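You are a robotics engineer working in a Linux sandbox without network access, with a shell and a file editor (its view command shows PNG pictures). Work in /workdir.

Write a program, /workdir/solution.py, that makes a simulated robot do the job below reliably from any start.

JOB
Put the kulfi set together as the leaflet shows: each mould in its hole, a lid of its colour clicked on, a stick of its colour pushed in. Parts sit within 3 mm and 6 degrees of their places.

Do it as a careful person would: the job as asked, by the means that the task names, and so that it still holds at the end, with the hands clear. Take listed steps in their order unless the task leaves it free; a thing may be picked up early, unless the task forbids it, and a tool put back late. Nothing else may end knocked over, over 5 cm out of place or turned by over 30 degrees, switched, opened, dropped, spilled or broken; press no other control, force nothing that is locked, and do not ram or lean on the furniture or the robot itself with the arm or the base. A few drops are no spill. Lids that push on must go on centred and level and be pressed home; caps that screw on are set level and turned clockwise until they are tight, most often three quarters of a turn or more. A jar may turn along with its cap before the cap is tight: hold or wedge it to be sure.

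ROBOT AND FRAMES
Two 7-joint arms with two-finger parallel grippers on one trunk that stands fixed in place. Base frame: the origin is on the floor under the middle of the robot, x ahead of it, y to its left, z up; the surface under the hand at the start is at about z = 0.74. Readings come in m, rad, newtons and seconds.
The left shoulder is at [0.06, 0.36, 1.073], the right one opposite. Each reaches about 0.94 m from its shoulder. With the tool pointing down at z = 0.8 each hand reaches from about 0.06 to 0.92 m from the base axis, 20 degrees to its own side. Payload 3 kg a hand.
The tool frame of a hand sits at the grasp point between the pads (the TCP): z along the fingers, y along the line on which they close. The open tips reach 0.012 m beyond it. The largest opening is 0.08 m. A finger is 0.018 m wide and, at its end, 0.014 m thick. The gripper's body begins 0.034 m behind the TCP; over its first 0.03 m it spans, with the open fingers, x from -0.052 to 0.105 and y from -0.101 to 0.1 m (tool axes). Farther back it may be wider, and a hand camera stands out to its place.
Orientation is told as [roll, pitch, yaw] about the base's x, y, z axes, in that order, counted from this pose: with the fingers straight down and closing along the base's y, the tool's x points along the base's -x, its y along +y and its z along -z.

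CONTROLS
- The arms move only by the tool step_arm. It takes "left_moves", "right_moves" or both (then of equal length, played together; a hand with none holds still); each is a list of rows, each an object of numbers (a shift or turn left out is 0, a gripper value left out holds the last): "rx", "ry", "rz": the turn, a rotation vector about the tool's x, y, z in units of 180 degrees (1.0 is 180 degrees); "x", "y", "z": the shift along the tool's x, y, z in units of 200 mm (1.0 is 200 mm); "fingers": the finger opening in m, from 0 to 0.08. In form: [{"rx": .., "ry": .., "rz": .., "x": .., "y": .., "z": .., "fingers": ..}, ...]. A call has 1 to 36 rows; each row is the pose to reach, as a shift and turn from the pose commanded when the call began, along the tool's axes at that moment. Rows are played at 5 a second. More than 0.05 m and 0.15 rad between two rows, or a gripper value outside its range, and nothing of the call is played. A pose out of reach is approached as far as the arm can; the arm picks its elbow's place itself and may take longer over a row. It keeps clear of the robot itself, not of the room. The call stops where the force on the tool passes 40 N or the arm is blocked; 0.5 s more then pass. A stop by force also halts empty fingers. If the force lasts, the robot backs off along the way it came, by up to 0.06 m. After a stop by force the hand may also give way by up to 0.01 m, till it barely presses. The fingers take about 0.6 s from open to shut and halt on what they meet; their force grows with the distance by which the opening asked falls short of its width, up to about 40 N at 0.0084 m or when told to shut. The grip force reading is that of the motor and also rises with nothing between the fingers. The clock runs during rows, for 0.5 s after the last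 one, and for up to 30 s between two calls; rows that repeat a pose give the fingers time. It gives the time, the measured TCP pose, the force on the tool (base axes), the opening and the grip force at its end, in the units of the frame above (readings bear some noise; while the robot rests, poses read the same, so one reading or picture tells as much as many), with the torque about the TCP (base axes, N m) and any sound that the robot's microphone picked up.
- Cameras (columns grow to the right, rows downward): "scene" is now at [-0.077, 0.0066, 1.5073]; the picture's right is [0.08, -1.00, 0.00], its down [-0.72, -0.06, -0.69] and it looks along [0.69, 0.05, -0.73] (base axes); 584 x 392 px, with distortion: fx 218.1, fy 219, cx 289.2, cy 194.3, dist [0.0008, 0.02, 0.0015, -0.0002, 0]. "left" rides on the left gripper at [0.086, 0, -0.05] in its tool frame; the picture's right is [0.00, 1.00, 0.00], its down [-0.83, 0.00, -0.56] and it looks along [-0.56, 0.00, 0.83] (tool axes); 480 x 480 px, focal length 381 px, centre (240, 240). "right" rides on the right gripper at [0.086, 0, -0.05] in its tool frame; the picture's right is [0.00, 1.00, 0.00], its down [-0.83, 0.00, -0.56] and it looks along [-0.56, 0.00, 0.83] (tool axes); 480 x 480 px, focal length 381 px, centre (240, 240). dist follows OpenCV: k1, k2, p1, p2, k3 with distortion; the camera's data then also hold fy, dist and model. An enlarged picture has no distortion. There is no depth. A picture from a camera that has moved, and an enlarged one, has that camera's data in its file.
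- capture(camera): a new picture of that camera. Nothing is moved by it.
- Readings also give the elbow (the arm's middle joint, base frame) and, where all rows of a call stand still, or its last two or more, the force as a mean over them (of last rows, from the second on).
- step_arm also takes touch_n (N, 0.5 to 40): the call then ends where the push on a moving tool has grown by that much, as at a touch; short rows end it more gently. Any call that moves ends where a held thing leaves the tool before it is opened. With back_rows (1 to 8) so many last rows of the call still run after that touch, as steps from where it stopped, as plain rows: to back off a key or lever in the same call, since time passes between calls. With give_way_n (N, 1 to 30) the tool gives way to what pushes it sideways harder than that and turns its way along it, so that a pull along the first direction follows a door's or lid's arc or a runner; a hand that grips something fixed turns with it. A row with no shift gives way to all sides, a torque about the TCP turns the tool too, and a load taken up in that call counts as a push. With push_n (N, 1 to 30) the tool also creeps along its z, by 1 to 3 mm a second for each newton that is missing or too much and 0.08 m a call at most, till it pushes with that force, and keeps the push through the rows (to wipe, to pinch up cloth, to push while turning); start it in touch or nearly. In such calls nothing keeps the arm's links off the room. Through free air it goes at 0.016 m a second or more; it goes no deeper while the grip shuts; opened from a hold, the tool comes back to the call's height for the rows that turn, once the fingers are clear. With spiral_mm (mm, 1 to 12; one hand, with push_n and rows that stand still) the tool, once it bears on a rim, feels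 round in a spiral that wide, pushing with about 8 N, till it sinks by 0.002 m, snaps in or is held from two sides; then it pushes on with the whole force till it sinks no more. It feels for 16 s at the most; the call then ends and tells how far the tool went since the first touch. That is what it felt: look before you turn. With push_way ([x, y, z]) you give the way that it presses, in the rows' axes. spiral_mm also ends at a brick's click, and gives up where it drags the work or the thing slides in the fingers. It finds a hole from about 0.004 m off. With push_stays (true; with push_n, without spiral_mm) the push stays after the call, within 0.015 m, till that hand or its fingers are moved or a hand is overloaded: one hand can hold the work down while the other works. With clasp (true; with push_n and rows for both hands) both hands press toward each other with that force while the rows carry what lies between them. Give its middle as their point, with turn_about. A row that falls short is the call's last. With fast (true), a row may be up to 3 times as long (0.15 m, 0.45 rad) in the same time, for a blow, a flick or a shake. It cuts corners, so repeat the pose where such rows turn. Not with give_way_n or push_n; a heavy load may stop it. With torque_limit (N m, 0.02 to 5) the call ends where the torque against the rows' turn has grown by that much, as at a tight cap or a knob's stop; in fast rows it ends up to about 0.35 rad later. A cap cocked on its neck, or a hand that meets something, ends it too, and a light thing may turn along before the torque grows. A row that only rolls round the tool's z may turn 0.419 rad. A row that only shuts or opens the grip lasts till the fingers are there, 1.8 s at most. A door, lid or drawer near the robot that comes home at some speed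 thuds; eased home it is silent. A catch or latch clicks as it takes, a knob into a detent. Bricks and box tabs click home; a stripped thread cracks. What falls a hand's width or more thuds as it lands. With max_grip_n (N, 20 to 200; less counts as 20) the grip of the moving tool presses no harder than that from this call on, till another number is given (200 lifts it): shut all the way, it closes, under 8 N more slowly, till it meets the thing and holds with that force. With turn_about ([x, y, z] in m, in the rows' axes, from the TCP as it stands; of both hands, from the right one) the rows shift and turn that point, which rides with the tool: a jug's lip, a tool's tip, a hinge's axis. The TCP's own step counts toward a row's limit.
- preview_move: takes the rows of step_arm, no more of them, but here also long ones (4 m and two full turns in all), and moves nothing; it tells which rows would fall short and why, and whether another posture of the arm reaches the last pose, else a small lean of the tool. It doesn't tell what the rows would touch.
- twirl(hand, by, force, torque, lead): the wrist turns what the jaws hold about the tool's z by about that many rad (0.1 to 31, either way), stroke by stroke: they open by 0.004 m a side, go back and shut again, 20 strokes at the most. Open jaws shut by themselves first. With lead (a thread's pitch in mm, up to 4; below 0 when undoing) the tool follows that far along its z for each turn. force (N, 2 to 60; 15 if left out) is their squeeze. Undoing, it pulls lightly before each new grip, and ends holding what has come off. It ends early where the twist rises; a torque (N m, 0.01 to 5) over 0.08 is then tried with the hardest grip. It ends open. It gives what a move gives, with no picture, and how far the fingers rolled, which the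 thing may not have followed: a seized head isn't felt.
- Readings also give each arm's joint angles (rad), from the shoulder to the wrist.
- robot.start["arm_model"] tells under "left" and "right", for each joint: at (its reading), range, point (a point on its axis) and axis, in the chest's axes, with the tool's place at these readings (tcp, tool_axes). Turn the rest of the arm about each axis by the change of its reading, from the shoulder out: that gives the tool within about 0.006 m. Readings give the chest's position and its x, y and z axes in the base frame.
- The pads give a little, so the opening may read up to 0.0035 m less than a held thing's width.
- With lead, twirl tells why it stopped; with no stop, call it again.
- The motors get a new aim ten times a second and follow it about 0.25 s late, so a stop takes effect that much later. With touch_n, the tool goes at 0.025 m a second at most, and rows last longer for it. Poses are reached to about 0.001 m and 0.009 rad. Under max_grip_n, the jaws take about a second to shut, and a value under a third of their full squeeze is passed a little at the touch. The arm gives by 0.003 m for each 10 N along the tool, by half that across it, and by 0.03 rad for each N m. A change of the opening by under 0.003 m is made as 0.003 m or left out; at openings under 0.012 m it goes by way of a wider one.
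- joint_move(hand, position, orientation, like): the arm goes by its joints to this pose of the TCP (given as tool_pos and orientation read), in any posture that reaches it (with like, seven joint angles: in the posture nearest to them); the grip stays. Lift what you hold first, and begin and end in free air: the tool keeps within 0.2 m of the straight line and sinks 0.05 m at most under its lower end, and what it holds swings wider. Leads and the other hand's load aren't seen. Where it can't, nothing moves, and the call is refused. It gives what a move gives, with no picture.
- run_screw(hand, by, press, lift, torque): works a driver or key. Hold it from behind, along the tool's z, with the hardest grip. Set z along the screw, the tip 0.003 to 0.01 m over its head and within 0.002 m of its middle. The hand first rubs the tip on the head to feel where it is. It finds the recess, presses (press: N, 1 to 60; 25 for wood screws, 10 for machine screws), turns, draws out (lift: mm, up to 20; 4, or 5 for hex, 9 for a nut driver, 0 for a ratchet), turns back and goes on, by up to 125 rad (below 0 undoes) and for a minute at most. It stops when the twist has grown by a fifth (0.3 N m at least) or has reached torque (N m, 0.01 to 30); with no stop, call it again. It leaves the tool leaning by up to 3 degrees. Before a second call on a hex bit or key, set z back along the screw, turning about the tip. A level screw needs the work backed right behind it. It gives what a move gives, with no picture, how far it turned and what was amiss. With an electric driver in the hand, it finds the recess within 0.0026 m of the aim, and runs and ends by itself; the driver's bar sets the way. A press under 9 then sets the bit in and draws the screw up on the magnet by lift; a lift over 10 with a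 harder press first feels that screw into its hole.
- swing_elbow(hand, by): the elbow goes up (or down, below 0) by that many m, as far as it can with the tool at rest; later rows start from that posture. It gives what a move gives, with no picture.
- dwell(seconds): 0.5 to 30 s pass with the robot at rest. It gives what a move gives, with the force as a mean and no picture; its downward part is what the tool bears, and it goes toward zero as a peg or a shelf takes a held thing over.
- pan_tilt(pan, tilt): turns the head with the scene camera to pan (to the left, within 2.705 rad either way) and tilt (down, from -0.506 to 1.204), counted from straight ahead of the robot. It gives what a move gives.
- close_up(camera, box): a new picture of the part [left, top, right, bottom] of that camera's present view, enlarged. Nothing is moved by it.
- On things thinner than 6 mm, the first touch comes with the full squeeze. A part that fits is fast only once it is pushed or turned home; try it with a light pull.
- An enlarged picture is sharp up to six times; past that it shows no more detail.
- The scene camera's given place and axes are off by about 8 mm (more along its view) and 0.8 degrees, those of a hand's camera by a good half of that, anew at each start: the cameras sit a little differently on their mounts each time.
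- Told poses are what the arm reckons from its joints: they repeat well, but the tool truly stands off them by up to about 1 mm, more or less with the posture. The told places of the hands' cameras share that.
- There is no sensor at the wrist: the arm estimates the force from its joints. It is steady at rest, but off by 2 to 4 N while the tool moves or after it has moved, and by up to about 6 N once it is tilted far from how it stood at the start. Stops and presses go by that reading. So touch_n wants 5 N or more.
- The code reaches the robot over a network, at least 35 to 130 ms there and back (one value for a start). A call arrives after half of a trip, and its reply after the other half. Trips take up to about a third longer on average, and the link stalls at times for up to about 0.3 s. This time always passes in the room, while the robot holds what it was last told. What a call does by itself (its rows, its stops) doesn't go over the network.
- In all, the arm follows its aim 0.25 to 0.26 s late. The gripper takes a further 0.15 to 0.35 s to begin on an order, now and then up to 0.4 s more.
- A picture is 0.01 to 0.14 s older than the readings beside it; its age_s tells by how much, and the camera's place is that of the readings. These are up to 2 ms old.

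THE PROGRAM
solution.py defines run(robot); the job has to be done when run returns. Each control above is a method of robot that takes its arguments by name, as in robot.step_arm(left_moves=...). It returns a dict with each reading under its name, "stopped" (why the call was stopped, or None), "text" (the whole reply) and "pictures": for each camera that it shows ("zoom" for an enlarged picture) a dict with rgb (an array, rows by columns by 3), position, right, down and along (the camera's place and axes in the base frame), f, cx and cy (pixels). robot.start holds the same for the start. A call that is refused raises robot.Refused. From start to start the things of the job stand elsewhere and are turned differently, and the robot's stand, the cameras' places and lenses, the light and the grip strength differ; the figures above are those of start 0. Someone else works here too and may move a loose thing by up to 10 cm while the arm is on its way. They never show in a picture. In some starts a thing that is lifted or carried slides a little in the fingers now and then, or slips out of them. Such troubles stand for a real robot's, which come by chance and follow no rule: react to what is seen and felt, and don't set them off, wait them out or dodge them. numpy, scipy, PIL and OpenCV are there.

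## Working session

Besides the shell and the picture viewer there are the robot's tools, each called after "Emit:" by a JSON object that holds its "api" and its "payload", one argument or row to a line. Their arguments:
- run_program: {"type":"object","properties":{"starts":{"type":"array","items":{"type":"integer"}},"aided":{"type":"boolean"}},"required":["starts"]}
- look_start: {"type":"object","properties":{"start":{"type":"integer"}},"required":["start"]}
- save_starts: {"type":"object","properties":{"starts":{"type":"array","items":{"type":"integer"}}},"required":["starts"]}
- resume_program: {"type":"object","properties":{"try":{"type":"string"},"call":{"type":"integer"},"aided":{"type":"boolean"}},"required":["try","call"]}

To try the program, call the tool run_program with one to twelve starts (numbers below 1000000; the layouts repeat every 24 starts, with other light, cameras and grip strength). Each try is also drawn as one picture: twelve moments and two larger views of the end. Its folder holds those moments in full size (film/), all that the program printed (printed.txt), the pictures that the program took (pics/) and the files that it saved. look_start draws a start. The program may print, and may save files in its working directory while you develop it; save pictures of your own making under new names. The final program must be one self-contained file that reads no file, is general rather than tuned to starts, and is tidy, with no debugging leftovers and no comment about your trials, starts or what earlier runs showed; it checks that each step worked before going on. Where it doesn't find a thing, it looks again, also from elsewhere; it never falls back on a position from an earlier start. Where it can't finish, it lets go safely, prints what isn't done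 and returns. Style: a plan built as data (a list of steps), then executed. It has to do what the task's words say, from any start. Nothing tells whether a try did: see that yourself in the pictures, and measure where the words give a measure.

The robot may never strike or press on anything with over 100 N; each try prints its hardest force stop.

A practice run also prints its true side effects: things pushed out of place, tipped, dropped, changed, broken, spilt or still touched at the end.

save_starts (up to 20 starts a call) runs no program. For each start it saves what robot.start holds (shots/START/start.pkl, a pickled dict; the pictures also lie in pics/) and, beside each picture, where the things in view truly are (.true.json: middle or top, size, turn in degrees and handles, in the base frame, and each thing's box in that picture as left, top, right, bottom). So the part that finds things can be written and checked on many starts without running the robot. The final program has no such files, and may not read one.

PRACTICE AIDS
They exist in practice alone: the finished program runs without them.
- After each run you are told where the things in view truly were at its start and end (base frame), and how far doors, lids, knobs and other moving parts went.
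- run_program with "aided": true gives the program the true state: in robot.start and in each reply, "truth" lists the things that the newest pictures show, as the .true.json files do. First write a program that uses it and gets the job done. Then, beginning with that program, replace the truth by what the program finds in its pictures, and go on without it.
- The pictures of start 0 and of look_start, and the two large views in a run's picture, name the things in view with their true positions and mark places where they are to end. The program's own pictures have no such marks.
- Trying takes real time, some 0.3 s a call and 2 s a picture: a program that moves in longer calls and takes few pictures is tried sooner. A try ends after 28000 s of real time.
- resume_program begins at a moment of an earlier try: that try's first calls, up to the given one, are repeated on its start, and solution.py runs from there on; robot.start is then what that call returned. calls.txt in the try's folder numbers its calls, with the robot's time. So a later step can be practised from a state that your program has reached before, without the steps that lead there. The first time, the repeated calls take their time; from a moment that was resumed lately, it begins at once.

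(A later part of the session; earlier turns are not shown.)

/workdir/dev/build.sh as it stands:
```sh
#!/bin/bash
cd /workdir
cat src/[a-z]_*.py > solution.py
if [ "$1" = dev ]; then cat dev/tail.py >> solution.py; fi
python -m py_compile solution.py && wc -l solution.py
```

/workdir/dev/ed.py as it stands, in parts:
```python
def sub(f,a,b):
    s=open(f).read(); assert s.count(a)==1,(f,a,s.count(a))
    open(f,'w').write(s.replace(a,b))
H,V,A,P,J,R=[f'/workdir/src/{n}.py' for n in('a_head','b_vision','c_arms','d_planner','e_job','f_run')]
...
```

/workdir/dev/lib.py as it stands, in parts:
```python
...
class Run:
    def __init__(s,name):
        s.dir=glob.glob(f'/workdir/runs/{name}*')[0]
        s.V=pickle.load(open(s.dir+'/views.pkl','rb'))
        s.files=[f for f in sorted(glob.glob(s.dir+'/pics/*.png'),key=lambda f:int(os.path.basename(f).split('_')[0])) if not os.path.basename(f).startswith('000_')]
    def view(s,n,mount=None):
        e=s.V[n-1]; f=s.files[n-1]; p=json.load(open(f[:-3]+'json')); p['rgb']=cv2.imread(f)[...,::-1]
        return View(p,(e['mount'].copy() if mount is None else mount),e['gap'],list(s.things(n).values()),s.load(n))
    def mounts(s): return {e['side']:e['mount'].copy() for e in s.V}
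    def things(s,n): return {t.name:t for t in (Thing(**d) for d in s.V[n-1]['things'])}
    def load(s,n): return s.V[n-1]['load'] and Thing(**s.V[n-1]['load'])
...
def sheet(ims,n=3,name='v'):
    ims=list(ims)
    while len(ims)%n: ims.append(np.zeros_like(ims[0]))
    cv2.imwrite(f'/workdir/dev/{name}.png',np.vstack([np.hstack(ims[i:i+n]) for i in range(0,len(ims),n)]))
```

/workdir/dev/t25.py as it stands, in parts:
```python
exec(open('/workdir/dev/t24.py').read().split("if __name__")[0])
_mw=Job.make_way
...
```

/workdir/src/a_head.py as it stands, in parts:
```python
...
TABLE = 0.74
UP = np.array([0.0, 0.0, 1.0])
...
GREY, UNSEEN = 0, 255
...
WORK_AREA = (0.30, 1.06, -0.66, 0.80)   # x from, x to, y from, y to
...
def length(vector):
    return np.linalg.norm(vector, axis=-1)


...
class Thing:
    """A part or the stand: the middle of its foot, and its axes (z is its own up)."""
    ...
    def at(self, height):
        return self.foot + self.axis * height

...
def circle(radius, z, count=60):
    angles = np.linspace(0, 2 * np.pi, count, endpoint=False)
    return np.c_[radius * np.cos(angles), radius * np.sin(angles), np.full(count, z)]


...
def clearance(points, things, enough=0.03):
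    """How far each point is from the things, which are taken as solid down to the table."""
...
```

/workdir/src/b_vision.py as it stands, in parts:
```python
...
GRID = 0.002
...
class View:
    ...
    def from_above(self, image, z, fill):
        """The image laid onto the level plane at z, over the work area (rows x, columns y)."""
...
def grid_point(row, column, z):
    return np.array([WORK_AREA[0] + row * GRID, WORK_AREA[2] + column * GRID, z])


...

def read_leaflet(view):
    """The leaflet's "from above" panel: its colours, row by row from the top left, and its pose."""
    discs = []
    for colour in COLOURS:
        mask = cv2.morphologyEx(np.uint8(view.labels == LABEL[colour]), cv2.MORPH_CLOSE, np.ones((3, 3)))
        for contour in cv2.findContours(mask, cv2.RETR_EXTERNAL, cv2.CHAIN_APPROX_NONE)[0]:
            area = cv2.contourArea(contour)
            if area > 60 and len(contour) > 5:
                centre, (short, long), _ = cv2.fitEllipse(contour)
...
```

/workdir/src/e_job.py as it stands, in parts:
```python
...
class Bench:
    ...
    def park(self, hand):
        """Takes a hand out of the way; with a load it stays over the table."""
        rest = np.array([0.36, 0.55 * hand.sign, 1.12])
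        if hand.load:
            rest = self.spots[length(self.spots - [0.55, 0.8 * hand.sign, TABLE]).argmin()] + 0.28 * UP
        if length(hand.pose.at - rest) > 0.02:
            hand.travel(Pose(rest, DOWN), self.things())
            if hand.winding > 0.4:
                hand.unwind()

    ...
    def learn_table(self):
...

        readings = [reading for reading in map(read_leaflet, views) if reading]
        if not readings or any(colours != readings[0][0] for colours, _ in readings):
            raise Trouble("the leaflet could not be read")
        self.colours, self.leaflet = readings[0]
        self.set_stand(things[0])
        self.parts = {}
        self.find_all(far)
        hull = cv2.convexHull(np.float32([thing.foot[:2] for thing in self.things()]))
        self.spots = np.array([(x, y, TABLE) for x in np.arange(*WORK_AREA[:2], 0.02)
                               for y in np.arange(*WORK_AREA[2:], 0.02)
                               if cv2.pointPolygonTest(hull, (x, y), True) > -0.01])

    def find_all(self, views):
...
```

```bash
cd /workdir && sed -n 290,520p src/e_job.py; cat src/f_run.py; cat dev/t35.py; cat dev/tail.py; cat dev/t24.py
```

```text
        self.release(hand)
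        self.parts[goal.key] = self.sight(hand, goal)

    def let_go(self, hand):
        """Leaves the load, however it is held, on the freest spot of the table."""
        room = clearance(self.spots, self.things(), 0.14) - (length((self.spots - hand.shoulder)[:, :2]) > 0.75)
        pose = Pose(self.spots[room.argmax()], DOWN)
        self.travel(hand, hand.over(pose, floor_over(self.things())))
        hand.follow([hand.over(pose, TABLE - 0.01)], step=0.01, touch_n=TOUCH)
        self.release(hand)

    def insert(self, transfer):
        """Lines the load up with its seat, lowers it in, presses it home and looks at it."""
        hand, key = transfer.grasp.hand, transfer.goal.key
        kind = key[0]
        yaw = turn(UP * bearing(transfer.axes[:, 1]))
        for ahead, across in TRIES:
            look = self.backed(hand, hand.placing(self.seat(key), transfer.axes), LOOK_HEIGHT[kind])
            if kind == "stick":   # so that it does not show against its own lid
                look = hand.in_reach(look.shifted(0.035 * yaw[:, 0] * np.sign(yaw[:, 0] @ (hand.shoulder - look.at))))
            self.travel(hand, look)
            view = self.look(hand)
            hand.measure_load(view)
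            seat = self.measure_seat(key, view)
            pose = hand.placing(seat, transfer.axes).shifted(yaw @ [across, ahead, 0])
            if angle_between(pose.axes[:, 2], transfer.axes[:, 2]) > 0.1:
                return   # it has turned in the fingers, so the way has to be planned anew
            hover = pose.shifted(UP * (ENTRY[kind] + 0.008))
            hand.go([pose.at_height(hand.pose.at[2])], step=0.02)
            if hand.follow([hover], touch_n=TOUCH):
                continue
            view = self.look(hand)
            if kind == "lid" and support(view.held, [view]) < SURE:
                continue   # it has slid on the way down
            if hand.follow([hover, hover, pose.shifted(-0.008 * UP)], step=0.01, touch_n=TOUCH):
                if hand.held.foot[2] - seat.foot[2] < ENTRY[kind] / 2:
                    break
        else:
            raise Trouble(f"the {seat.name} does not go in")
        self.surveyed = False
        clicked = self.press(hand, PRESS_FORCE[kind])
        self.release(hand)
        part = self.parts[key] = fit([seat], [self.look(hand)], IN_SEAT)[0]
        if part.support < SURE:
            raise Moved(f"the {seat.name} does not show in its seat")
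        if part.foot[2] - seat.foot[2] > 0.0025 or (kind == "lid" and not clicked):
            self.press_from_above(part)
        self.home.add(key)
        self.parts[key] = self.seat(key)

    @staticmethod
    def press(hand, force):
        """Presses straight down; tells whether a click has been heard."""
        heard = hand.heard
        hand.follow([hand.pose.shifted(-0.03 * UP)], step=0.0015, touch_n=force)
        return "snap" in heard + hand.heard

    def press_from_above(self, part):
        """Presses a part home with the shut fingertips."""
        things = self.things(but=part.key)
        tips = part.at(HEIGHT[part.kind])
        options = []
        for hand, tilt in itertools.product(self.hands, TILTS[::2]):
            axes = tool_axes(YAWS, tilt)
            at = tips - axes @ [0.009 * np.sign(round(tilt, 2)), 0, 0.012]
            costs = awkwardness(hand, at, YAWS, tilt, 0.0, things)
            options.append(Grasp(hand, costs.min(), Pose(at[costs.argmin()], axes[costs.argmin()]), 0.0, part))
        best = cheapest(options)
        hand = best.hand
        self.travel(hand, self.backed(hand, best.pose, 0.06), 0.0)
        seen = self.sight(hand, part)
        hand.lower(best.pose.shifted(seen.foot - part.foot + 0.006 * UP))
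        clicked = self.press(hand, PRESS_FORCE[part.kind] + 6)
        self.rise(hand)
        if part.kind == "lid" and not clicked:
            raise Trouble(f"the {part.name} did not click")

    # ------------------------------------------------------------ choosing the way

    def grasps(self, key, things):
        hand = self.holder()
        if hand:
            return [Grasp(hand, 0.0, hand.pose, hand.width, hand.load)]
        if key not in self.parts:
            raise Moved(f"the {key[1]} {key[0]} is not in sight")
        return [grasp for hand in self.hands for grasp in grasps(hand, self.parts[key], things)]

    def detour(self, key, future=()):
        """The easiest transfer to a free spot of the table from where the part can go on."""
        things = self.things(but=key)
        options = self.grasps(key, things)
        if not options or key[0] == "stick":
            return None
        later = things + list(future)
        room = clearance(self.spots, later, 0.14)
        spans = np.array([length((self.spots - hand.shoulder)[:, :2]) for hand in self.hands])
        found = []
        for lean in (0.0, np.pi / 2):   # what lies upside down is first laid on its side
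            for hand, span in zip(self.hands, spans):
                own = [grasp for grasp in options if grasp.hand is hand]
                merit = room - 0.3 * (spans.max(0) - 0.76).clip(0) - 0.3 * (span - 0.7).clip(0)
                merit[(span > 0.77) | (room < RADIUS[key[0]] + 0.025)] = -np.inf
                for _ in range(4 if own else 0):
                    spot = self.spots[merit.argmax()]
                    upright = Thing(*key, spot)
                    goal = set_on_table(upright.posed(spot, turn([0, lean, 0]) @ UP))
                    there = np.isfinite(merit.max()) and best_transfer(own, goal, things)
                    if there:
                        again = [grasp for other in self.hands for grasp in grasps(other, there.goal, later)]
                        onward = best_transfer(again, upright if lean or future else self.seat(key),
                                               self.round_seat(key))
                        found.append(onward and replace(there, cost=there.cost + onward.cost + 1))
                    merit[length(self.spots - spot) < 0.07] = -np.inf
            if any(found) or (key in self.parts and self.parts[key].lean < 1.8):
                break
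        return cheapest(found)

    def move_aside(self, key, future=()):
        for _ in range(2):
            transfer = self.detour(key, future)
            if not transfer:
                raise Trouble(f"found no way to move the {key[1]} {key[0]} aside")
            if self.holder():
                return self.put_down(transfer)
            self.pick(transfer.grasp)

    def make_way(self, parts, gone, coming):
        """Moves aside those of the parts that are far harder to take once things have gone and come."""
        for part in parts:
            now = self.things(but=part.key)
            then = [thing for thing in now if thing.key not in gone]
            then += [thing for thing in coming if thing.key != part.key]
            easiest = [min((grasp.cost for grasp in self.grasps(part.key, things)), default=np.inf)
                       for things in (now, then)]
            if easiest[1] > max(EASY, easiest[0] + 0.5) and self.detour(part.key, coming):
                self.move_aside(part.key, coming)

    def free_hands(self, but=None):
        hand = self.holder()
        if hand and hand.load.key != but:
            transfer = self.detour(hand.load.key)
            self.put_down(transfer) if transfer else self.let_go(hand)

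    # ------------------------------------------------------------ the steps

    def draw_stand_near(self):
        """Brings the stand to where both hands reach its holes, if they do not already."""
        self.free_hands()
        fixtures = [self.rack, self.leaflet] + self.loose("stick")
        for _ in range(len(self.parts)):
            shift, twist, blocking = plan_stand(self.stand, self.hands, fixtures, self.loose("mould", "lid"))
            way = [replace(self.stand, foot=foot, axes=turn(UP * yaw))
                   for foot, yaw in zip(*stand_way(self.stand, shift, twist))][2::2]
            if not blocking:
                break
            self.move_aside(blocking[0].key, way)
        if length(shift) + abs(twist) < 1e-6:
            return
        self.make_way(self.loose("mould", "lid"), [], way)
        hand, poses = plan_stand_grasp(self.stand, shift, twist, self.hands, self.things(but=self.stand.key))
        held = poses[0].to_tool(self.stand)
        self.travel(hand, self.backed(hand, poses[0], 0.10), STAND_OPENING)
        stand = self.stand
        for height in (0.03, 0.0):
            stand = self.sight(hand, stand)
            axes = stand.axes @ held.axes.T
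            hand.lower(Pose(stand.foot - axes @ held.foot, axes).at_height(poses[0].at[2] + height))
        self.surveyed = False
        hand.fingers(0.0)
        if not 0.029 < hand.gap < 0.040:
            hand.fingers(STAND_OPENING)
            raise Moved("the fingers did not close on the stand")
        try:
            hand.go([pose.shifted(0.004 * UP) for pose in [hand.pose] + poses[1:]], step=0.015)
            hand.follow([hand.pose.shifted(-0.012 * UP)], step=0.003, touch_n=TOUCH)
        finally:
            self.set_stand(hand.pose.to_base(held))
            hand.fingers(STAND_OPENING)
        hand.go([hand.pose.shifted(0.1 * UP)], step=0.025)
        self.set_stand(self.sight(hand, self.stand))
        self.face_stand()

    def clear_stand(self):
        """Moves away the parts that the filled stand would keep the hands from."""
        self.free_hands()
        moulds, lids = ([self.seat((kind, colour)) for colour in self.colours] for kind in KINDS[:2])
        self.make_way(self.loose("lid"), [mould.key for mould in moulds], moulds + lids)
        self.make_way(self.loose("mould"), [], moulds)

    def assemble(self, kind, colour):
        key = kind, colour
        self.free_hands(but=key)
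        if self.holder():
            self.holder().measure_load(self.look(self.holder()))
        for _ in range(10):
            direct = best_transfer(self.grasps(key, self.things(but=key)), self.seat(key), self.round_seat(key))
            transfer = direct if direct and direct.cost < 2.0 else cheapest([direct, self.detour(key)])
            if not transfer:
                break
            if not self.holder():
                self.pick(transfer.grasp)
            elif transfer is direct:
                self.insert(transfer)
            else:
                self.put_down(transfer)
            if key in self.home:
                return
        raise Trouble(f"found no way to bring the {colour} {kind} to its seat")

    def check_set(self):
        """Looks the finished set over from all round."""
        hand = min(self.hands, key=lambda hand: length(self.stand.foot - hand.shoulder))
        views = self.look_round(hand, self.stand.at(0.09))
        count = len(self.home)
        self.find_stand_again(views)
        self.check_seated(views)
        if len(self.home) < count:
            raise Moved("a part is no longer in its seat")

    def withdraw(self):
        self.free_hands()
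        for hand in self.hands:
            self.park(hand)
# ---------------------------------------------------------------- the plan

ATTEMPTS = 6   # at each step


@dataclass
class Step:
    text: str
    action: callable
    part: tuple = ()   # the kind and colour of the part that it fits
    done: bool = False
    failures: int = 0

    def is_done(self, job):
        return self.part in job.home if self.part else self.done


def make_plan(colours):
    """The leaflet's steps: moulds, lids, sticks; of each the far row, then the near one, from the right."""
    order = colours[2::-1] + colours[:2:-1]
    return [Step("draw the stand into reach", Job.draw_stand_near),
            Step("clear the room round the stand", Job.clear_stand),
            *[Step(f"fit the {colour} {kind}", Job.assemble, (kind, colour)) for kind in KINDS for colour in order],
            Step("check the finished set", Job.check_set)]


def carry_out(job, plan):
    """Does the first open step, again and again; gives the steps that stay open."""
    look_again = False
    while True:
        remaining = [step for step in plan if not step.is_done(job)]
        if not remaining or remaining[0].failures == ATTEMPTS:
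            return remaining
        step = remaining[0]
        try:
            if look_again:
                job.find_all(job.survey())
                look_again = False
            else:
                step.action(job, *step.part)
                step.done = True
        except (Trouble, job.robot.Refused) as trouble:
            print(f"{step.text}: {trouble}")
            step.failures += 1
            look_again = job.spots.size > 0 and (isinstance(trouble, Moved) or step.failures > 1)


def run(robot):
    job = Job(robot)
    remaining = carry_out(job, [Step("find the set and read the leaflet", Job.learn_table)])
    remaining = remaining or carry_out(job, make_plan(job.colours))
    remaining += carry_out(job, [Step("let go and take the hands away", Job.withdraw)])
    print("Not done: " + "; ".join(step.text for step in remaining) if remaining else "The kulfi set is put together.")
exec(open('/workdir/dev/lib.py').read())
ims=[]
for name in sys.argv[1:]:
    r=Run(name); M=r.mounts(); V=[r.view(n,M[r.V[n-1]['side']]) for n in range(1,11)]
    F=[]
    for v in V:
        im=v.rgb.copy(); im[v.masked]=np.nan; F.append(v.from_above(im,TABLE,(np.nan,)*3))
    m=np.nan_to_num(np.nanmedian(F,0)); ims.append(np.uint8(np.clip(m*130,0,255))[::-1,::-1,::-1])
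sheet(ims,2)


# ================= dev logging (not in the final program)
import pickle, time, sys
np.set_printoptions(precision=1, suppress=True, linewidth=200)
_T = {}; _S = dict(clock=0, pic=0, depth=0); _VIEWS = []
import builtins
_LINES = []
def _log(*a): _LINES.append(" ".join(map(str, (f"[{_S['clock']:.0f}s p{_S['pic']}]", *a))))
def print(*a): _log('!!', *a); builtins.print(_LINES[-1][:150])
def _true(thing):
    return _T.get("kulfi stand" if thing.kind == "stand" else thing.name)
def _err(thing):
    t = _true(thing)
    return "" if t is None else f"err{(thing.middle - t['centre']) * 1e3}"
class _Robot:
    def __init__(s, r): s.r = r; s.start = r.start; s.Refused = r.Refused
    def __getattr__(s, name):
        def call(**kw):
            o = getattr(s.r, name)(**kw)
            if 'clock' in o: _S['clock'] = o['clock']
            if name == 'capture':
                _S['pic'] += 1; _T.clear()
                for t in o.get('truth') or []: _T[t['name']] = t
            if name == 'step_arm':
                side = 'left' if 'left_moves' in kw else 'right'
                for l in o['text'].split('\n'):
                    if 'out of reach' in l: _log('   SHORT', l[:4], l[l.find('('):], o[side + '_joint angles'], o[side + '_tool_pos'], o[side + '_orientation'])
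                if (o['stopped'] or o.get('heard')):
                    st = (o['stopped'] or '')
                    st = 'touch' if 'as much as was asked' in st else st
                    _log('   stop', st, kw.get('touch_n'), 'heard', o.get('heard'), 'z %.4f' % o[side + '_tool_pos'][2], 'F', o[side + '_contact_force'], 'gap', o[side + '_finger_gap'])
            return o
        return call
def _wrap(cls, name, before=None, after=None):
    f = getattr(cls, name)
    def g(*a, **k):
        if before: before(*a, **k)
        r = f(*a, **k)
        if after: after(r, *a, **k)
        return r
    setattr(cls, name, g)
def _ang(axes):
    y, p, r = Rotation.from_matrix(axes @ DOWN).as_euler('ZYX', degrees=True); return f"yaw {y:.0f} tilt {-p:.0f}"
_wrap(Job, 'pick', before=lambda j, g: _log('PICK', g.load.name, g.hand.side, 'cost %.2f' % g.cost, 'w %.0f' % (g.width * 1e3), 'at', j.parts[g.load.key].foot * 1e3, 'lean %.0f' % np.degrees(j.parts[g.load.key].lean), _ang(g.pose.axes)))
_wrap(Hand, 'unwind', before=lambda h: _log('   unwind', h.side, h.joints))
def _fo(r, h, poses, **k):
    if len(poses) == 3 and k.get('touch_n'): _log('   servo hover', (_S['from'] - poses[0].at) * 1e3, 'end', (h.pose.at - poses[2].at)[:2] * 1e3)
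_wrap(Hand, 'follow', before=lambda h, *a, **k: _S.update({'from': h.pose.at}), after=_fo)
_wrap(Job, 'insert', before=lambda j, t: _log(' INSERT cost %.2f' % t.cost, t.goal.foot * 1e3, _ang(t.axes)))
_wrap(Job, 'put_down', before=lambda j, t: _log(' PUT cost %.2f' % t.cost, t.goal.foot * 1e3, 'lean %.0f' % np.degrees(t.goal.lean), _ang(t.axes)))
_wrap(Job, 'press_from_above', before=lambda j, p: print(' PRESS ABOVE', p.name, p.foot * 1e3))
_wrap(Bench, 'sight', after=lambda r, j, hand, thing, **k: _log('   sight', thing.name, 'sup %.2f' % r.support, 'shift', (r.foot - thing.foot) * 1e3, _err(r)))
def _ml(r, hand, view):
    d = (hand.load.foot - _S['load'].foot) * 1e3
    _log('   load sup %.2f' % hand.load.support, 'moved %.1f' % length(d), 'foot', hand.load.foot * 1e3, 'axis', np.degrees(hand.load.axis[:2]), _err(hand.held))
_wrap(Hand, 'measure_load', before=lambda hand, view: _S.update(load=hand.load), after=_ml)
_wrap(Bench, 'measure_seat', after=lambda r, j, key, view: _log('   seat off', (r.foot - j.seat(key).foot) * 1e3, _err(r)[:0]))
_wrap(Bench, 'find_all', before=lambda j, v: _log('FIND ALL'), after=lambda r, j, v: _log('   found; weak', [(t.name, round(float(t.support), 2)) for t in [j.stand, j.rack] + j.loose(*KINDS) if t.support < 0.7], 'missing', j.missing(), 'home', len(j.home)))
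def _se(r, j, key, v):
    p = j.parts.get(key); t = p and _true(p)
    print('SEARCH', key, p and ('sup %.2f lean %.0f' % (p.support, np.degrees(p.lean)), p.middle * 1e3, _err(p), t and t.get('tilt')))
_wrap(Bench, 'search', after=_se)
_fit = fit
def fit(things, views, slack, *a, **k):
    r = _fit(things, views, slack, *a, **k)
    if slack is IN_SEAT: _log('   seated sup %.2f' % r[0].support, (r[0].foot - things[0].foot) * 1e3, 'lean %.1f' % np.degrees(r[0].lean))
    return r
_plan_stand = plan_stand
def plan_stand(*a):
    r = _plan_stand(*a); _log('STAND', a[0].foot * 1e3, '%.0f' % np.degrees(a[0].yaw), 'shift', r[0] * 1e3, 'twist %.0f' % np.degrees(r[1]), [p.name for p in r[2]]); return r
_look = Hand.look
def _look2(hand, scene):
    v = _look(hand, scene); _VIEWS.append(dict(n=_S['pic'], side=hand.side, gap=hand.gap, mount=hand.mount.copy(), load=hand.load and vars(hand.load).copy(), truth=dict(_T), things=[vars(t).copy() for t in _S['job'].things()])); return v
Hand.look = _look2
_make_plan = make_plan
def make_plan(colours):
    j = _S['job']
    _log('LEARNT', colours, [(h.mount * 1e3).round(1).tolist() for h in j.hands]); _log('   sup', [round(float(t.support), 2) for t in j.things()])
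    pickle.dump([vars(t) for t in j.things()], open('things.pkl', 'wb'))
    return _make_plan(colours)
_wrap(Bench, '__init__', after=lambda r, j, robot: _S.update(job=j))
_run = run
def run(robot):
    t0 = time.process_time()
    try:
        _run(_Robot(robot))
    finally:
        pickle.dump(_VIEWS, open('views.pkl', 'wb')); print('END cpu %.0f' % (time.process_time() - t0), 'home', len(_S['job'].home))
        open('log.txt', 'w').write("\n".join(_LINES) + "\n")
# offline dry run of the planning on the things of earlier runs
exec(open('/workdir/dev/lib.py').read())
class FakeRobot:
    start={f'{s}_{k}':v for s,y in(('left',.5),('right',-.5)) for k,v in(('orientation',[0,0,0]),('tool_pos',[.4,y,1.1]),('finger_gap',.08),('joint angles',[0]*7))}
    class Refused(Exception): pass
class Dry(Job):
    def pick(s,g):
        s.log.append(f'pick {g.load.name} {g.cost:.1f}'+('b' if g.width<0.02 and g.load.kind=='lid' else '')); g.hand.load=g.load; g.hand.width=g.width; g.hand.pose=g.pose; s.parts.pop(g.load.key)
    def put_down(s,t):
        s.log.append(f'PUT {t.cost:.1f}'); t.grasp.hand.load=None; s.parts[t.goal.key]=t.goal
    def insert(s,t):
        s.log.append(f'ins {t.cost:.1f}'); t.grasp.hand.load=None; s.parts[t.goal.key]=s.seat(t.goal.key); s.home.add(t.goal.key)
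    def travel(s,*a): raise StopIteration
def setup(d):
    T=[Thing(**t) for t in pickle.load(open(d+'/things.pkl','rb'))]
    j=Dry(FakeRobot()); j.log=[]; j.stand,j.rack,j.leaflet=T[:3]; j.parts={t.key:t for t in T[3:]}; j.colours=['red','yellow','green','blue','pink','purple']
    hull = cv2.convexHull(np.float32([thing.foot[:2] for thing in j.things()]))
    j.spots = np.array([(x, y, TABLE) for x in np.arange(*WORK_AREA[:2], 0.02) for y in np.arange(*WORK_AREA[2:], 0.02) if cv2.pointPolygonTest(hull, (x, y), True) > -0.01])
    return j
_psg=plan_stand_grasp
def plan_stand_grasp(stand,shift,twist,hands,things):
    r=_psg(stand,shift,twist,hands,things); LAST[:]=[shift,twist]; return r
LAST=[]
def dry(j):
    for step in make_plan(j.colours)[:-1]:
        try: step.action(j,*step.part)
        except StopIteration:
            j.set_stand(replace(j.stand,foot=j.stand.foot+LAST[0],axes=turn(UP*LAST[1])@j.stand.axes)); j.face_stand(); j.log.append('STAND')
        except Trouble as t: j.log.append('!!!!'+str(t)); break
    out=[]
    for k,l in enumerate(j.log):
        if l.startswith(('PUT','!!')): out.append(j.log[k-1]+' '+l)
        elif l=='STAND': out.append(l)
        elif l.startswith('ins') and max(float(l.split()[1]),float(j.log[k-1].split()[-1].strip('b')))>0.8: out.append(j.log[k-1]+' '+l)
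    return out
seen={}
for d in sorted(glob.glob('/workdir/runs/*')):
    if os.path.exists(d+'/things.pkl'): seen[int(d.split('start')[1])%24]=d
if __name__=='__main__':
  for s,d in sorted(seen.items()):
    if sys.argv[1:] and str(s) not in sys.argv[1:]: continue
    t0=time.time(); j=setup(d); print(s,dry(j),'%.0fs'%(time.time()-t0),flush=True)
```

```bash
cd /workdir && cat dev/lib.py && cat dev/ed.py && ls runs | tail -50 && cat > dev/t36.py <<'EOF'
exec(open('/workdir/dev/lib.py').read())
import warnings; warnings.simplefilter('ignore')
def find_spots(views, things):
    flats = [view.from_above(np.where(view.masked, UNSEEN, bare(view)).astype(np.uint8), TABLE, UNSEEN) for view in views]
    seen = np.sum([flat != UNSEEN for flat in flats], 0); yes = np.sum([flat == 1 for flat in flats], 0)
    return yes/(seen+0.5), seen
def bare(view):
    rgb=cv2.GaussianBlur(view.rgb,(0,0),2)
    return (np.ptp(rgb,axis=-1) < 0.08*rgb.mean(-1)) & (np.abs(rgb.mean(-1)-1)<0.3)
seen={}
for d in sorted(glob.glob('/workdir/runs/*')):
    if os.path.exists(d+'/things.pkl') and os.path.exists(d+'/views.pkl'): seen[int(d.split('start')[1])%24]=d
ims=[]
for s,d in sorted(seen.items()):
    r=Run(os.path.basename(d)); M=r.mounts(); V=[r.view(n,M[r.V[n-1]['side']]) for n in range(1,11)]
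    T=[Thing(**t) for t in pickle.load(open(d+'/things.pkl','rb'))]
    m,cnt=find_spots(V,T)
    im=cv2.cvtColor(np.uint8(m*255),cv2.COLOR_GRAY2BGR); im[cnt==0]=(90,0,0)
    for t in T: cv2.circle(im,(int((t.foot[1]-WORK_AREA[2])/GRID),int((t.foot[0]-WORK_AREA[0])/GRID)),6,(0,0,255),-1)
    im=np.ascontiguousarray(im[::-1,::-1]); cv2.putText(im,str(s),(10,40),0,1.3,(0,255,0),3)
    ims.append(cv2.resize(im,None,fx=.5,fy=.5,interpolation=cv2.INTER_AREA))
sheet(ims,4)
EOF
python3 dev/t36.py
```

```text
import sys,pickle,time,glob,json,os
exec(''.join(open(f).read() for f in sorted(glob.glob('/workdir/src/[a-z]_*.py'))))
np.set_printoptions(precision=2,suppress=True,linewidth=170)
class Run:
    def __init__(s,name):
        s.dir=glob.glob(f'/workdir/runs/{name}*')[0]
        s.V=pickle.load(open(s.dir+'/views.pkl','rb'))
        s.files=[f for f in sorted(glob.glob(s.dir+'/pics/*.png'),key=lambda f:int(os.path.basename(f).split('_')[0])) if not os.path.basename(f).startswith('000_')]
    def view(s,n,mount=None):
        e=s.V[n-1]; f=s.files[n-1]; p=json.load(open(f[:-3]+'json')); p['rgb']=cv2.imread(f)[...,::-1]
        return View(p,(e['mount'].copy() if mount is None else mount),e['gap'],list(s.things(n).values()),s.load(n))
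    def mounts(s): return {e['side']:e['mount'].copy() for e in s.V}
    def things(s,n): return {t.name:t for t in (Thing(**d) for d in s.V[n-1]['things'])}
    def load(s,n): return s.V[n-1]['load'] and Thing(**s.V[n-1]['load'])
    def truth(s,n): return s.V[n-1]['truth']
def overlay(v,things,scale=1,reach=0.001,tag=''):
    im=cv2.resize(np.uint8(np.clip(v.rgb*110,0,255))[...,::-1],None,fx=scale,fy=scale,interpolation=cv2.INTER_CUBIC).copy()
    for t in things:
        if t.kind in('rack','leaflet'): continue
        P,n,o,ok=find_edges(t,v,reach)
        if len(P)==0: continue
        for p,k in zip(v.project(P),ok):
            cv2.circle(im,tuple(np.int32(np.round((p+0.5)*scale-0.5))),1,(255,255,0) if k else (0,0,255),-1)
    im=im[::-1,::-1].copy(); cv2.putText(im,str(tag),(5,im.shape[0]-8),0,0.6,(0,255,255),1)
    return im
def sheet(ims,n=3,name='v'):
    ims=list(ims)
    while len(ims)%n: ims.append(np.zeros_like(ims[0]))
    cv2.imwrite(f'/workdir/dev/{name}.png',np.vstack([np.hstack(ims[i:i+n]) for i in range(0,len(ims),n)]))
def sub(f,a,b):
    s=open(f).read(); assert s.count(a)==1,(f,a,s.count(a))
    open(f,'w').write(s.replace(a,b))
H,V,A,P,J,R=[f'/workdir/src/{n}.py' for n in('a_head','b_vision','c_arms','d_planner','e_job','f_run')]
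T='/workdir/dev/tail.py'
010_start2
010_start3
010_start4
010_start5
010_start6
011_start0
011_start1
011_start2
011_start3
011_start4
011_start5
012_start4
013_start5
014_start5
015_start5
016_start0
016_start1
016_start2
016_start3
016_start4
016_start5
017_start1
017_start2
017_start5
017_start6
017_start7
017_start8
018_start2
018_start5
019_start1
019_start10
019_start6
019_start7
019_start8
019_start9
020_start10
021_start11
021_start12
021_start13
021_start14
021_start15
021_start16
021_start17
022_start16
022_start18
022_start19
022_start20
022_start21
022_start22
022_start23
```

View /workdir/dev/v.png

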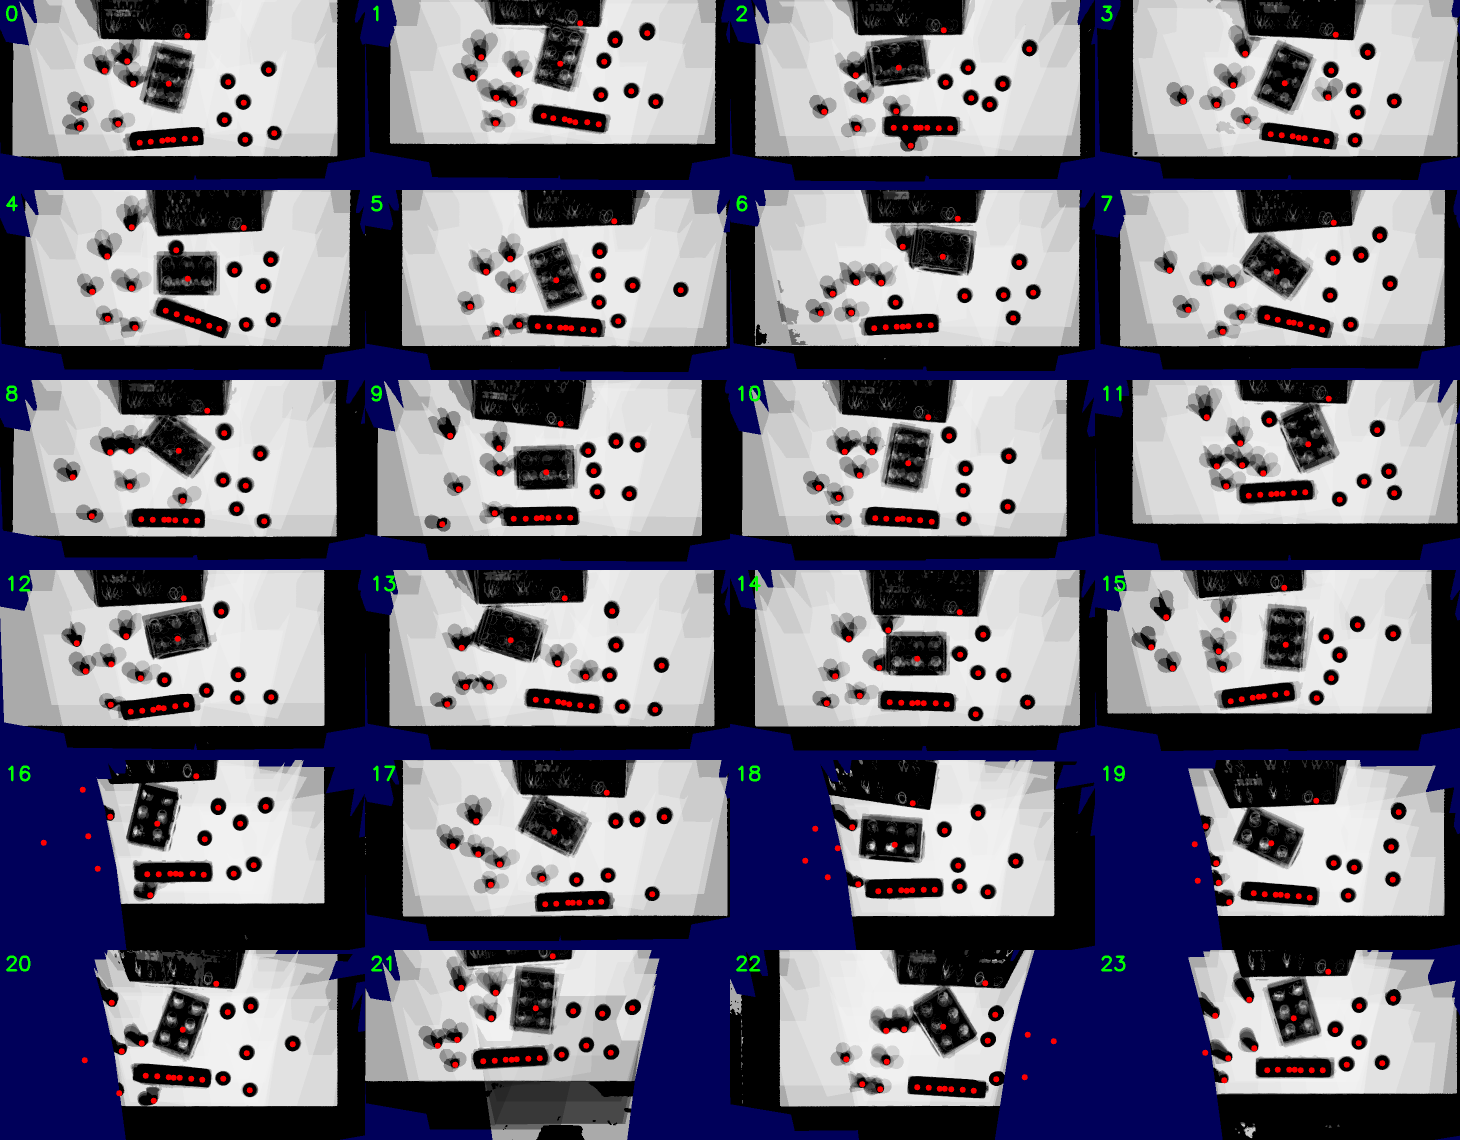

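```bash
cd /workdir && cat > /tmp/e.py <<'EOF'
exec(open('/workdir/dev/ed.py').read())
sub(V,'''def read_leaflet(view):''','''def find_spots(views, things):
    """Places where a part may be put down: among the things, or beside them and well inside the grey top."""
    bare = 0
    for view in views:
        rgb = cv2.GaussianBlur(view.rgb, (0, 0), 2)
        grey = (np.ptp(rgb, axis=-1) < 0.08 * rgb.mean(-1)) & (np.abs(rgb.mean(-1) - 1) < 0.3)
        bare = bare + view.from_above(np.float32(~view.masked * (2 * grey - 1)), TABLE, 0)
    contours = cv2.findContours(np.uint8(bare > 0), cv2.RETR_EXTERNAL, cv2.CHAIN_APPROX_SIMPLE)[0]
    columns, rows = max(contours, key=cv2.contourArea)[:, 0].T
    feet = np.array([thing.foot for thing in things])
    corners = np.array([grid_point(*cell, TABLE) for cell in zip(rows, columns)])
    spots = np.array([(x, y, TABLE) for x in np.arange(feet[:, 0].min(), WORK_AREA[1], 0.02)
                      for y in np.arange(*WORK_AREA[2:], 0.02)])
    hulls = [cv2.convexHull(np.float32(points[:, :2])) for points in (feet, corners)]
    among, on_top = np.array([[cv2.pointPolygonTest(hull, (x, y), True) for x, y, _ in spots] for hull in hulls])
    return spots[(among > -0.01) | ((among > -0.25) & (on_top > 0.08))]


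def read_leaflet(view):''')
sub(J,'''        hull = cv2.convexHull(np.float32([thing.foot[:2] for thing in self.things()]))
        self.spots = np.array([(x, y, TABLE) for x in np.arange(*WORK_AREA[:2], 0.02)
                               for y in np.arange(*WORK_AREA[2:], 0.02)
                               if cv2.pointPolygonTest(hull, (x, y), True) > -0.01])
''','''        self.spots = find_spots(far, self.things())
''')
sub(J,"[0.55, 0.8 * hand.sign, TABLE]).argmin()] + 0.28 * UP","[0.6, 0.48 * hand.sign, TABLE]).argmin()] + 0.26 * UP")
sub(J,"room = clearance(self.spots, self.things(), 0.14) - (length((self.spots - hand.shoulder)[:, :2]) > 0.75)",
"room = clearance(self.spots, self.things(), 0.14) - 0.1 * length(self.spots - self.stand.foot)\n        room -= length((self.spots - hand.shoulder)[:, :2]) > 0.75")
sub('/workdir/dev/t24.py','''    hull = cv2.convexHull(np.float32([thing.foot[:2] for thing in j.things()]))
    j.spots = np.array([(x, y, TABLE) for x in np.arange(*WORK_AREA[:2], 0.02) for y in np.arange(*WORK_AREA[2:], 0.02) if cv2.pointPolygonTest(hull, (x, y), True) > -0.01])
''','''    r=Run(os.path.basename(d)); M=r.mounts(); n0=next(e['n'] for e in r.V if np.any(e['mount']))
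    far=[r.view(e['n'],M[e['side']]) for e in r.V[:n0]]; j.spots=find_spots([v for v in far if v.at[2]>1.19],j.things())
''')
sub('/workdir/dev/t24.py',"if os.path.exists(d+'/things.pkl'):","if os.path.exists(d+'/things.pkl') and os.path.exists(d+'/views.pkl'):")
EOF
python3 /tmp/e.py && (python3 dev/t24.py 0 1 2 3 4 5 6 7 8 9 10 11 > /tmp/a.txt 2>&1 & python3 dev/t24.py 12 13 14 15 16 17 18 19 20 21 22 23 > /tmp/b.txt 2>&1; wait; cat /tmp/a.txt /tmp/b.txt)
```

```text
0 ['STAND'] 11s
1 ['STAND', 'pick yellow lid 1.6 ins 1.0', 'pick red lid 1.1 ins 0.5'] 10s
2 ['pick blue lid 0.0 PUT 1.0', 'STAND'] 13s
3 ['STAND'] 11s
4 ['STAND', 'pick blue lid 2.1b ins 0.1'] 13s
5 ['STAND'] 11s
6 ['pick blue lid 0.0 PUT 1.0', 'STAND'] 16s
7 ['STAND'] 11s
8 ['STAND'] 12s
9 ['STAND'] 12s
10 ['pick blue lid 0.5 PUT 1.2', 'STAND'] 12s
11 ['STAND', 'pick green lid 2.3 ins 0.9'] 9s
12 ['pick purple lid 0.2 PUT 1.1', 'STAND', 'pick pink lid 0.9 ins 0.1', 'pick blue lid 2.4 ins 1.1'] 15s
13 ['pick red mould 0.0 PUT 1.0', 'STAND', 'pick yellow lid 0.9 ins 0.6'] 10s
14 ['STAND'] 13s
15 ['STAND'] 9s
16 ['pick green lid 0.0 PUT 1.0', 'pick blue lid 1.2 PUT 1.5', 'STAND', 'pick pink mould 2.0 ins 1.0'] 14s
17 ['STAND', 'pick green lid 0.1 PUT 1.0'] 15s
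18 ['STAND', 'pick green lid 1.1 ins 0.0'] 12s
19 ['STAND'] 11s
20 ['pick yellow lid 0.1 PUT 1.1', 'STAND'] 14s
21 ['pick red lid 0.0 PUT 1.0', 'pick yellow lid 0.0 PUT 1.0', 'pick green lid 0.0 PUT 1.0', 'pick pink lid 0.3 PUT 1.2', 'STAND'] 17s
22 ['STAND'] 12s
23 ['STAND'] 10s
```

```bash
cd /workdir && sed -i 's/^ATTEMPTS = 6 /ATTEMPTS = 10 /' src/f_run.py && cp -r src dev/src_v5 && dev/build.sh dev && python3 -c "import ast;ast.parse(open('solution.py').read())" && cat dev/brief.py && cat runs/022_start20/calls.txt | awk '$0 ~ /57[0-9]\./' | head -20; grep -n "slipped" runs/022_start20/log.txt
```

```text
1857 solution.py
import sys,glob,re
for d in sorted(sum([glob.glob(f'/workdir/runs/{a}*') for a in sys.argv[1:]],[])):
    try: L=open(d+'/log.txt').read().split('\n')
    except FileNotFoundError: continue
    out=[]; cur=None; tries=0; notes=[]
    def flush():
        if cur and (tries>1 or notes): out.append(f'{cur} tries {tries} '+' | '.join(notes))
    for l in L:
        m=re.match(r'\[(\d+)s p(\d+)\] PICK (\w+ \w+) (\w+)',l)
        if m: flush(); cur=f'p{m[2]} {m[3]} {m[4]}'; tries=0; notes=[]
        elif 'seat off' in l: tries+=1
        elif any(k in l for k in ('SHORT','SLID','PUT','!!','FIND ALL')) and 'END' not in l and 'put together' not in l:
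            (notes if cur else out).append(l[:95])
        elif 'load sup' in l:
            s=float(re.search(r'sup ([\d.]+)',l)[1]); mv=float(re.search(r'moved ([\d.]+)',l)[1])
            if s<0.7 or mv>5: notes.append(f"load {l.split(']')[0][1:]} sup {s} mv {mv}")
        elif 'sight' in l or 'seated' in l:
            s=float(re.search(r'sup ([\d.]+)',l)[1])
            if 0<s<0.62: notes.append(l[:60])
    flush()
    print(d.split('/')[-1], L[-2][:60]); print('\n'.join('    '+o[:420] for o in out))
348 571.4 s step_arm
349 571.5 s capture
350 573.8 s step_arm
351 577.4 s step_arm
352 577.6 s capture
178:[574s p128] !! fit the blue lid: the blue lid slipped out of the fingers
```

Emit:
{"api": "run_program", "payload": {
  "starts": [21,20],
  "aided": true
}}

```text
start 21: the program ran to its end; ended at 1036 s after 588 calls; force stops 1, the hardest at 40 N; side effects: none; picture: runs/023_start21/film.png
truly, at the start (base frame, m): kulfi stand middle [0.826, 0.119, 0.765], turned -6.0 degrees; red mould middle [0.601, 0.44, 0.78], turned 107.0 degrees; red stick middle [0.621, 0.191, 0.791], turned -87.0 degrees; yellow mould middle [0.785, 0.295, 0.78], turned 136.0 degrees; yellow stick middle [0.613, 0.326, 0.791], turned -87.0 degrees; green mould middle [0.678, 0.51, 0.78], turned 107.0 degrees; green stick middle [0.623, 0.146, 0.791], turned -87.0 degrees; blue mould middle [0.888, 0.278, 0.78], turned -178.0 degrees; blue stick middle [0.618, 0.236, 0.791], turned -87.0 degrees; pink mould middle [0.907, 0.416, 0.78], turned 166.0 degrees; pink stick middle [0.625, 0.102, 0.791], turned -87.0 degrees; purple mould middle [0.701, 0.432, 0.78], turned 159.0 degrees; purple stick middle [0.616, 0.281, 0.791], turned -87.0 degrees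; red lid middle [0.647, -0.183, 0.749], turned 94.0 degrees; yellow lid middle [0.676, -0.084, 0.749], turned 68.0 degrees; green lid middle [0.64, 0.014, 0.749], turned 121.0 degrees
truly, at the end (base frame, m): kulfi stand middle [0.678, -0.059, 0.765], turned 74.0 degrees; red mould middle [0.732, -0.002, 0.788], turned 76.0 degrees; red stick middle [0.732, -0.003, 0.826], turned -99.0 degrees; yellow mould middle [0.712, -0.068, 0.788], turned 106.0 degrees; yellow stick middle [0.713, -0.069, 0.826], turned -92.0 degrees; green mould middle [0.692, -0.136, 0.788], turned 87.0 degrees; green stick middle [0.692, -0.135, 0.826], turned -119.0 degrees; blue mould middle [0.665, 0.018, 0.788], turned 42.0 degrees; blue stick middle [0.665, 0.019, 0.826], turned -100.0 degrees; pink mould middle [0.644, -0.05, 0.788], turned 98.0 degrees; pink stick middle [0.645, -0.049, 0.826], turned -99.0 degrees; purple mould middle [0.626, -0.116, 0.788], turned 127.0 degrees; purple stick middle [0.626, -0.117, 0.826], turned -129.0 degrees; red lid middle [0.732, -0.002, 0.829], turned 93.0 degrees; yellow lid middle [0.712, -0.068, 0.829], turned 27.0 degrees; green lid middle [0.692, -0.136, 0.829], turned 74.0 degrees
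[106s p25] !! draw the stand into reach: the red lid lies the other way up
[133s p29] !! draw the stand into reach: the red lid slipped out of the fingers
[185s p42] !! draw the stand into reach: the yellow lid lies the other way up
[507s p108] !! fit the pink mould: something has come near the seat of the pink mould
[1036s p221] !! The kulfi set is put together.
[1036s p221] !! END cpu 112 home 18

start 20: the program ran to its end; ended at 865 s after 510 calls; force stops 0; side effects: none; picture: runs/023_start20/film.png
truly, at the start (base frame, m): kulfi stand middle [0.742, 0.069, 0.765], turned 160.0 degrees; red mould middle [0.688, 0.232, 0.78], turned 34.0 degrees; red stick middle [0.548, 0.08, 0.791], turned -95.0 degrees; yellow mould middle [0.655, 0.312, 0.78], turned -161.0 degrees; yellow stick middle [0.559, 0.214, 0.791], turned -95.0 degrees; green mould middle [0.851, 0.351, 0.78], turned 137.0 degrees; green stick middle [0.544, 0.035, 0.791], turned -95.0 degrees; blue mould middle [0.62, 0.46, 0.78], turned 83.0 degrees; blue stick middle [0.552, 0.124, 0.791], turned -95.0 degrees; pink mould middle [0.489, 0.323, 0.78], turned 179.0 degrees; pink stick middle [0.541, -0.01, 0.791], turned -95.0 degrees; purple mould middle [0.459, 0.185, 0.78], turned -148.0 degrees; purple stick middle [0.555, 0.169, 0.791], turned -95.0 degrees; red lid middle [0.834, -0.202, 0.749], turned -151.0 degrees; yellow lid middle [0.81, -0.11, 0.749], turned 137.0 degrees; green lid middle [0.5, -0.199, 0.749], turned 172.0 degrees
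truly, at the end (base frame, m): kulfi stand middle [0.698, 0.023, 0.765], turned 110.0 degrees; red mould middle [0.707, 0.1, 0.788], turned 22.0 degrees; red stick middle [0.708, 0.099, 0.826], turned -83.0 degrees; yellow mould middle [0.731, 0.034, 0.788], turned -144.0 degrees; yellow stick middle [0.732, 0.033, 0.826], turned -106.0 degrees; green mould middle [0.755, -0.032, 0.788], turned 140.0 degrees; green stick middle [0.755, -0.032, 0.826], turned -95.0 degrees; blue mould middle [0.641, 0.076, 0.788], turned 88.0 degrees; blue stick middle [0.641, 0.076, 0.826], turned -94.0 degrees; pink mould middle [0.665, 0.01, 0.788], turned 119.0 degrees; pink stick middle [0.665, 0.01, 0.826], turned -83.0 degrees; purple mould middle [0.689, -0.055, 0.788], turned 154.0 degrees; purple stick middle [0.689, -0.056, 0.826], turned -105.0 degrees; red lid middle [0.707, 0.1, 0.829], turned -124.0 degrees; yellow lid middle [0.731, 0.034, 0.829], turned 157.0 degrees; green lid middle [0.755, -0.032, 0.829], turned 176.0 degrees
[202s p41] !! fit the yellow mould: the yellow mould is not where it was
[764s p166] !! fit the blue stick: the blue stick is not where it was
[865s p191] !! The kulfi set is put together.
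[865s p191] !! END cpu 93 home 18
```

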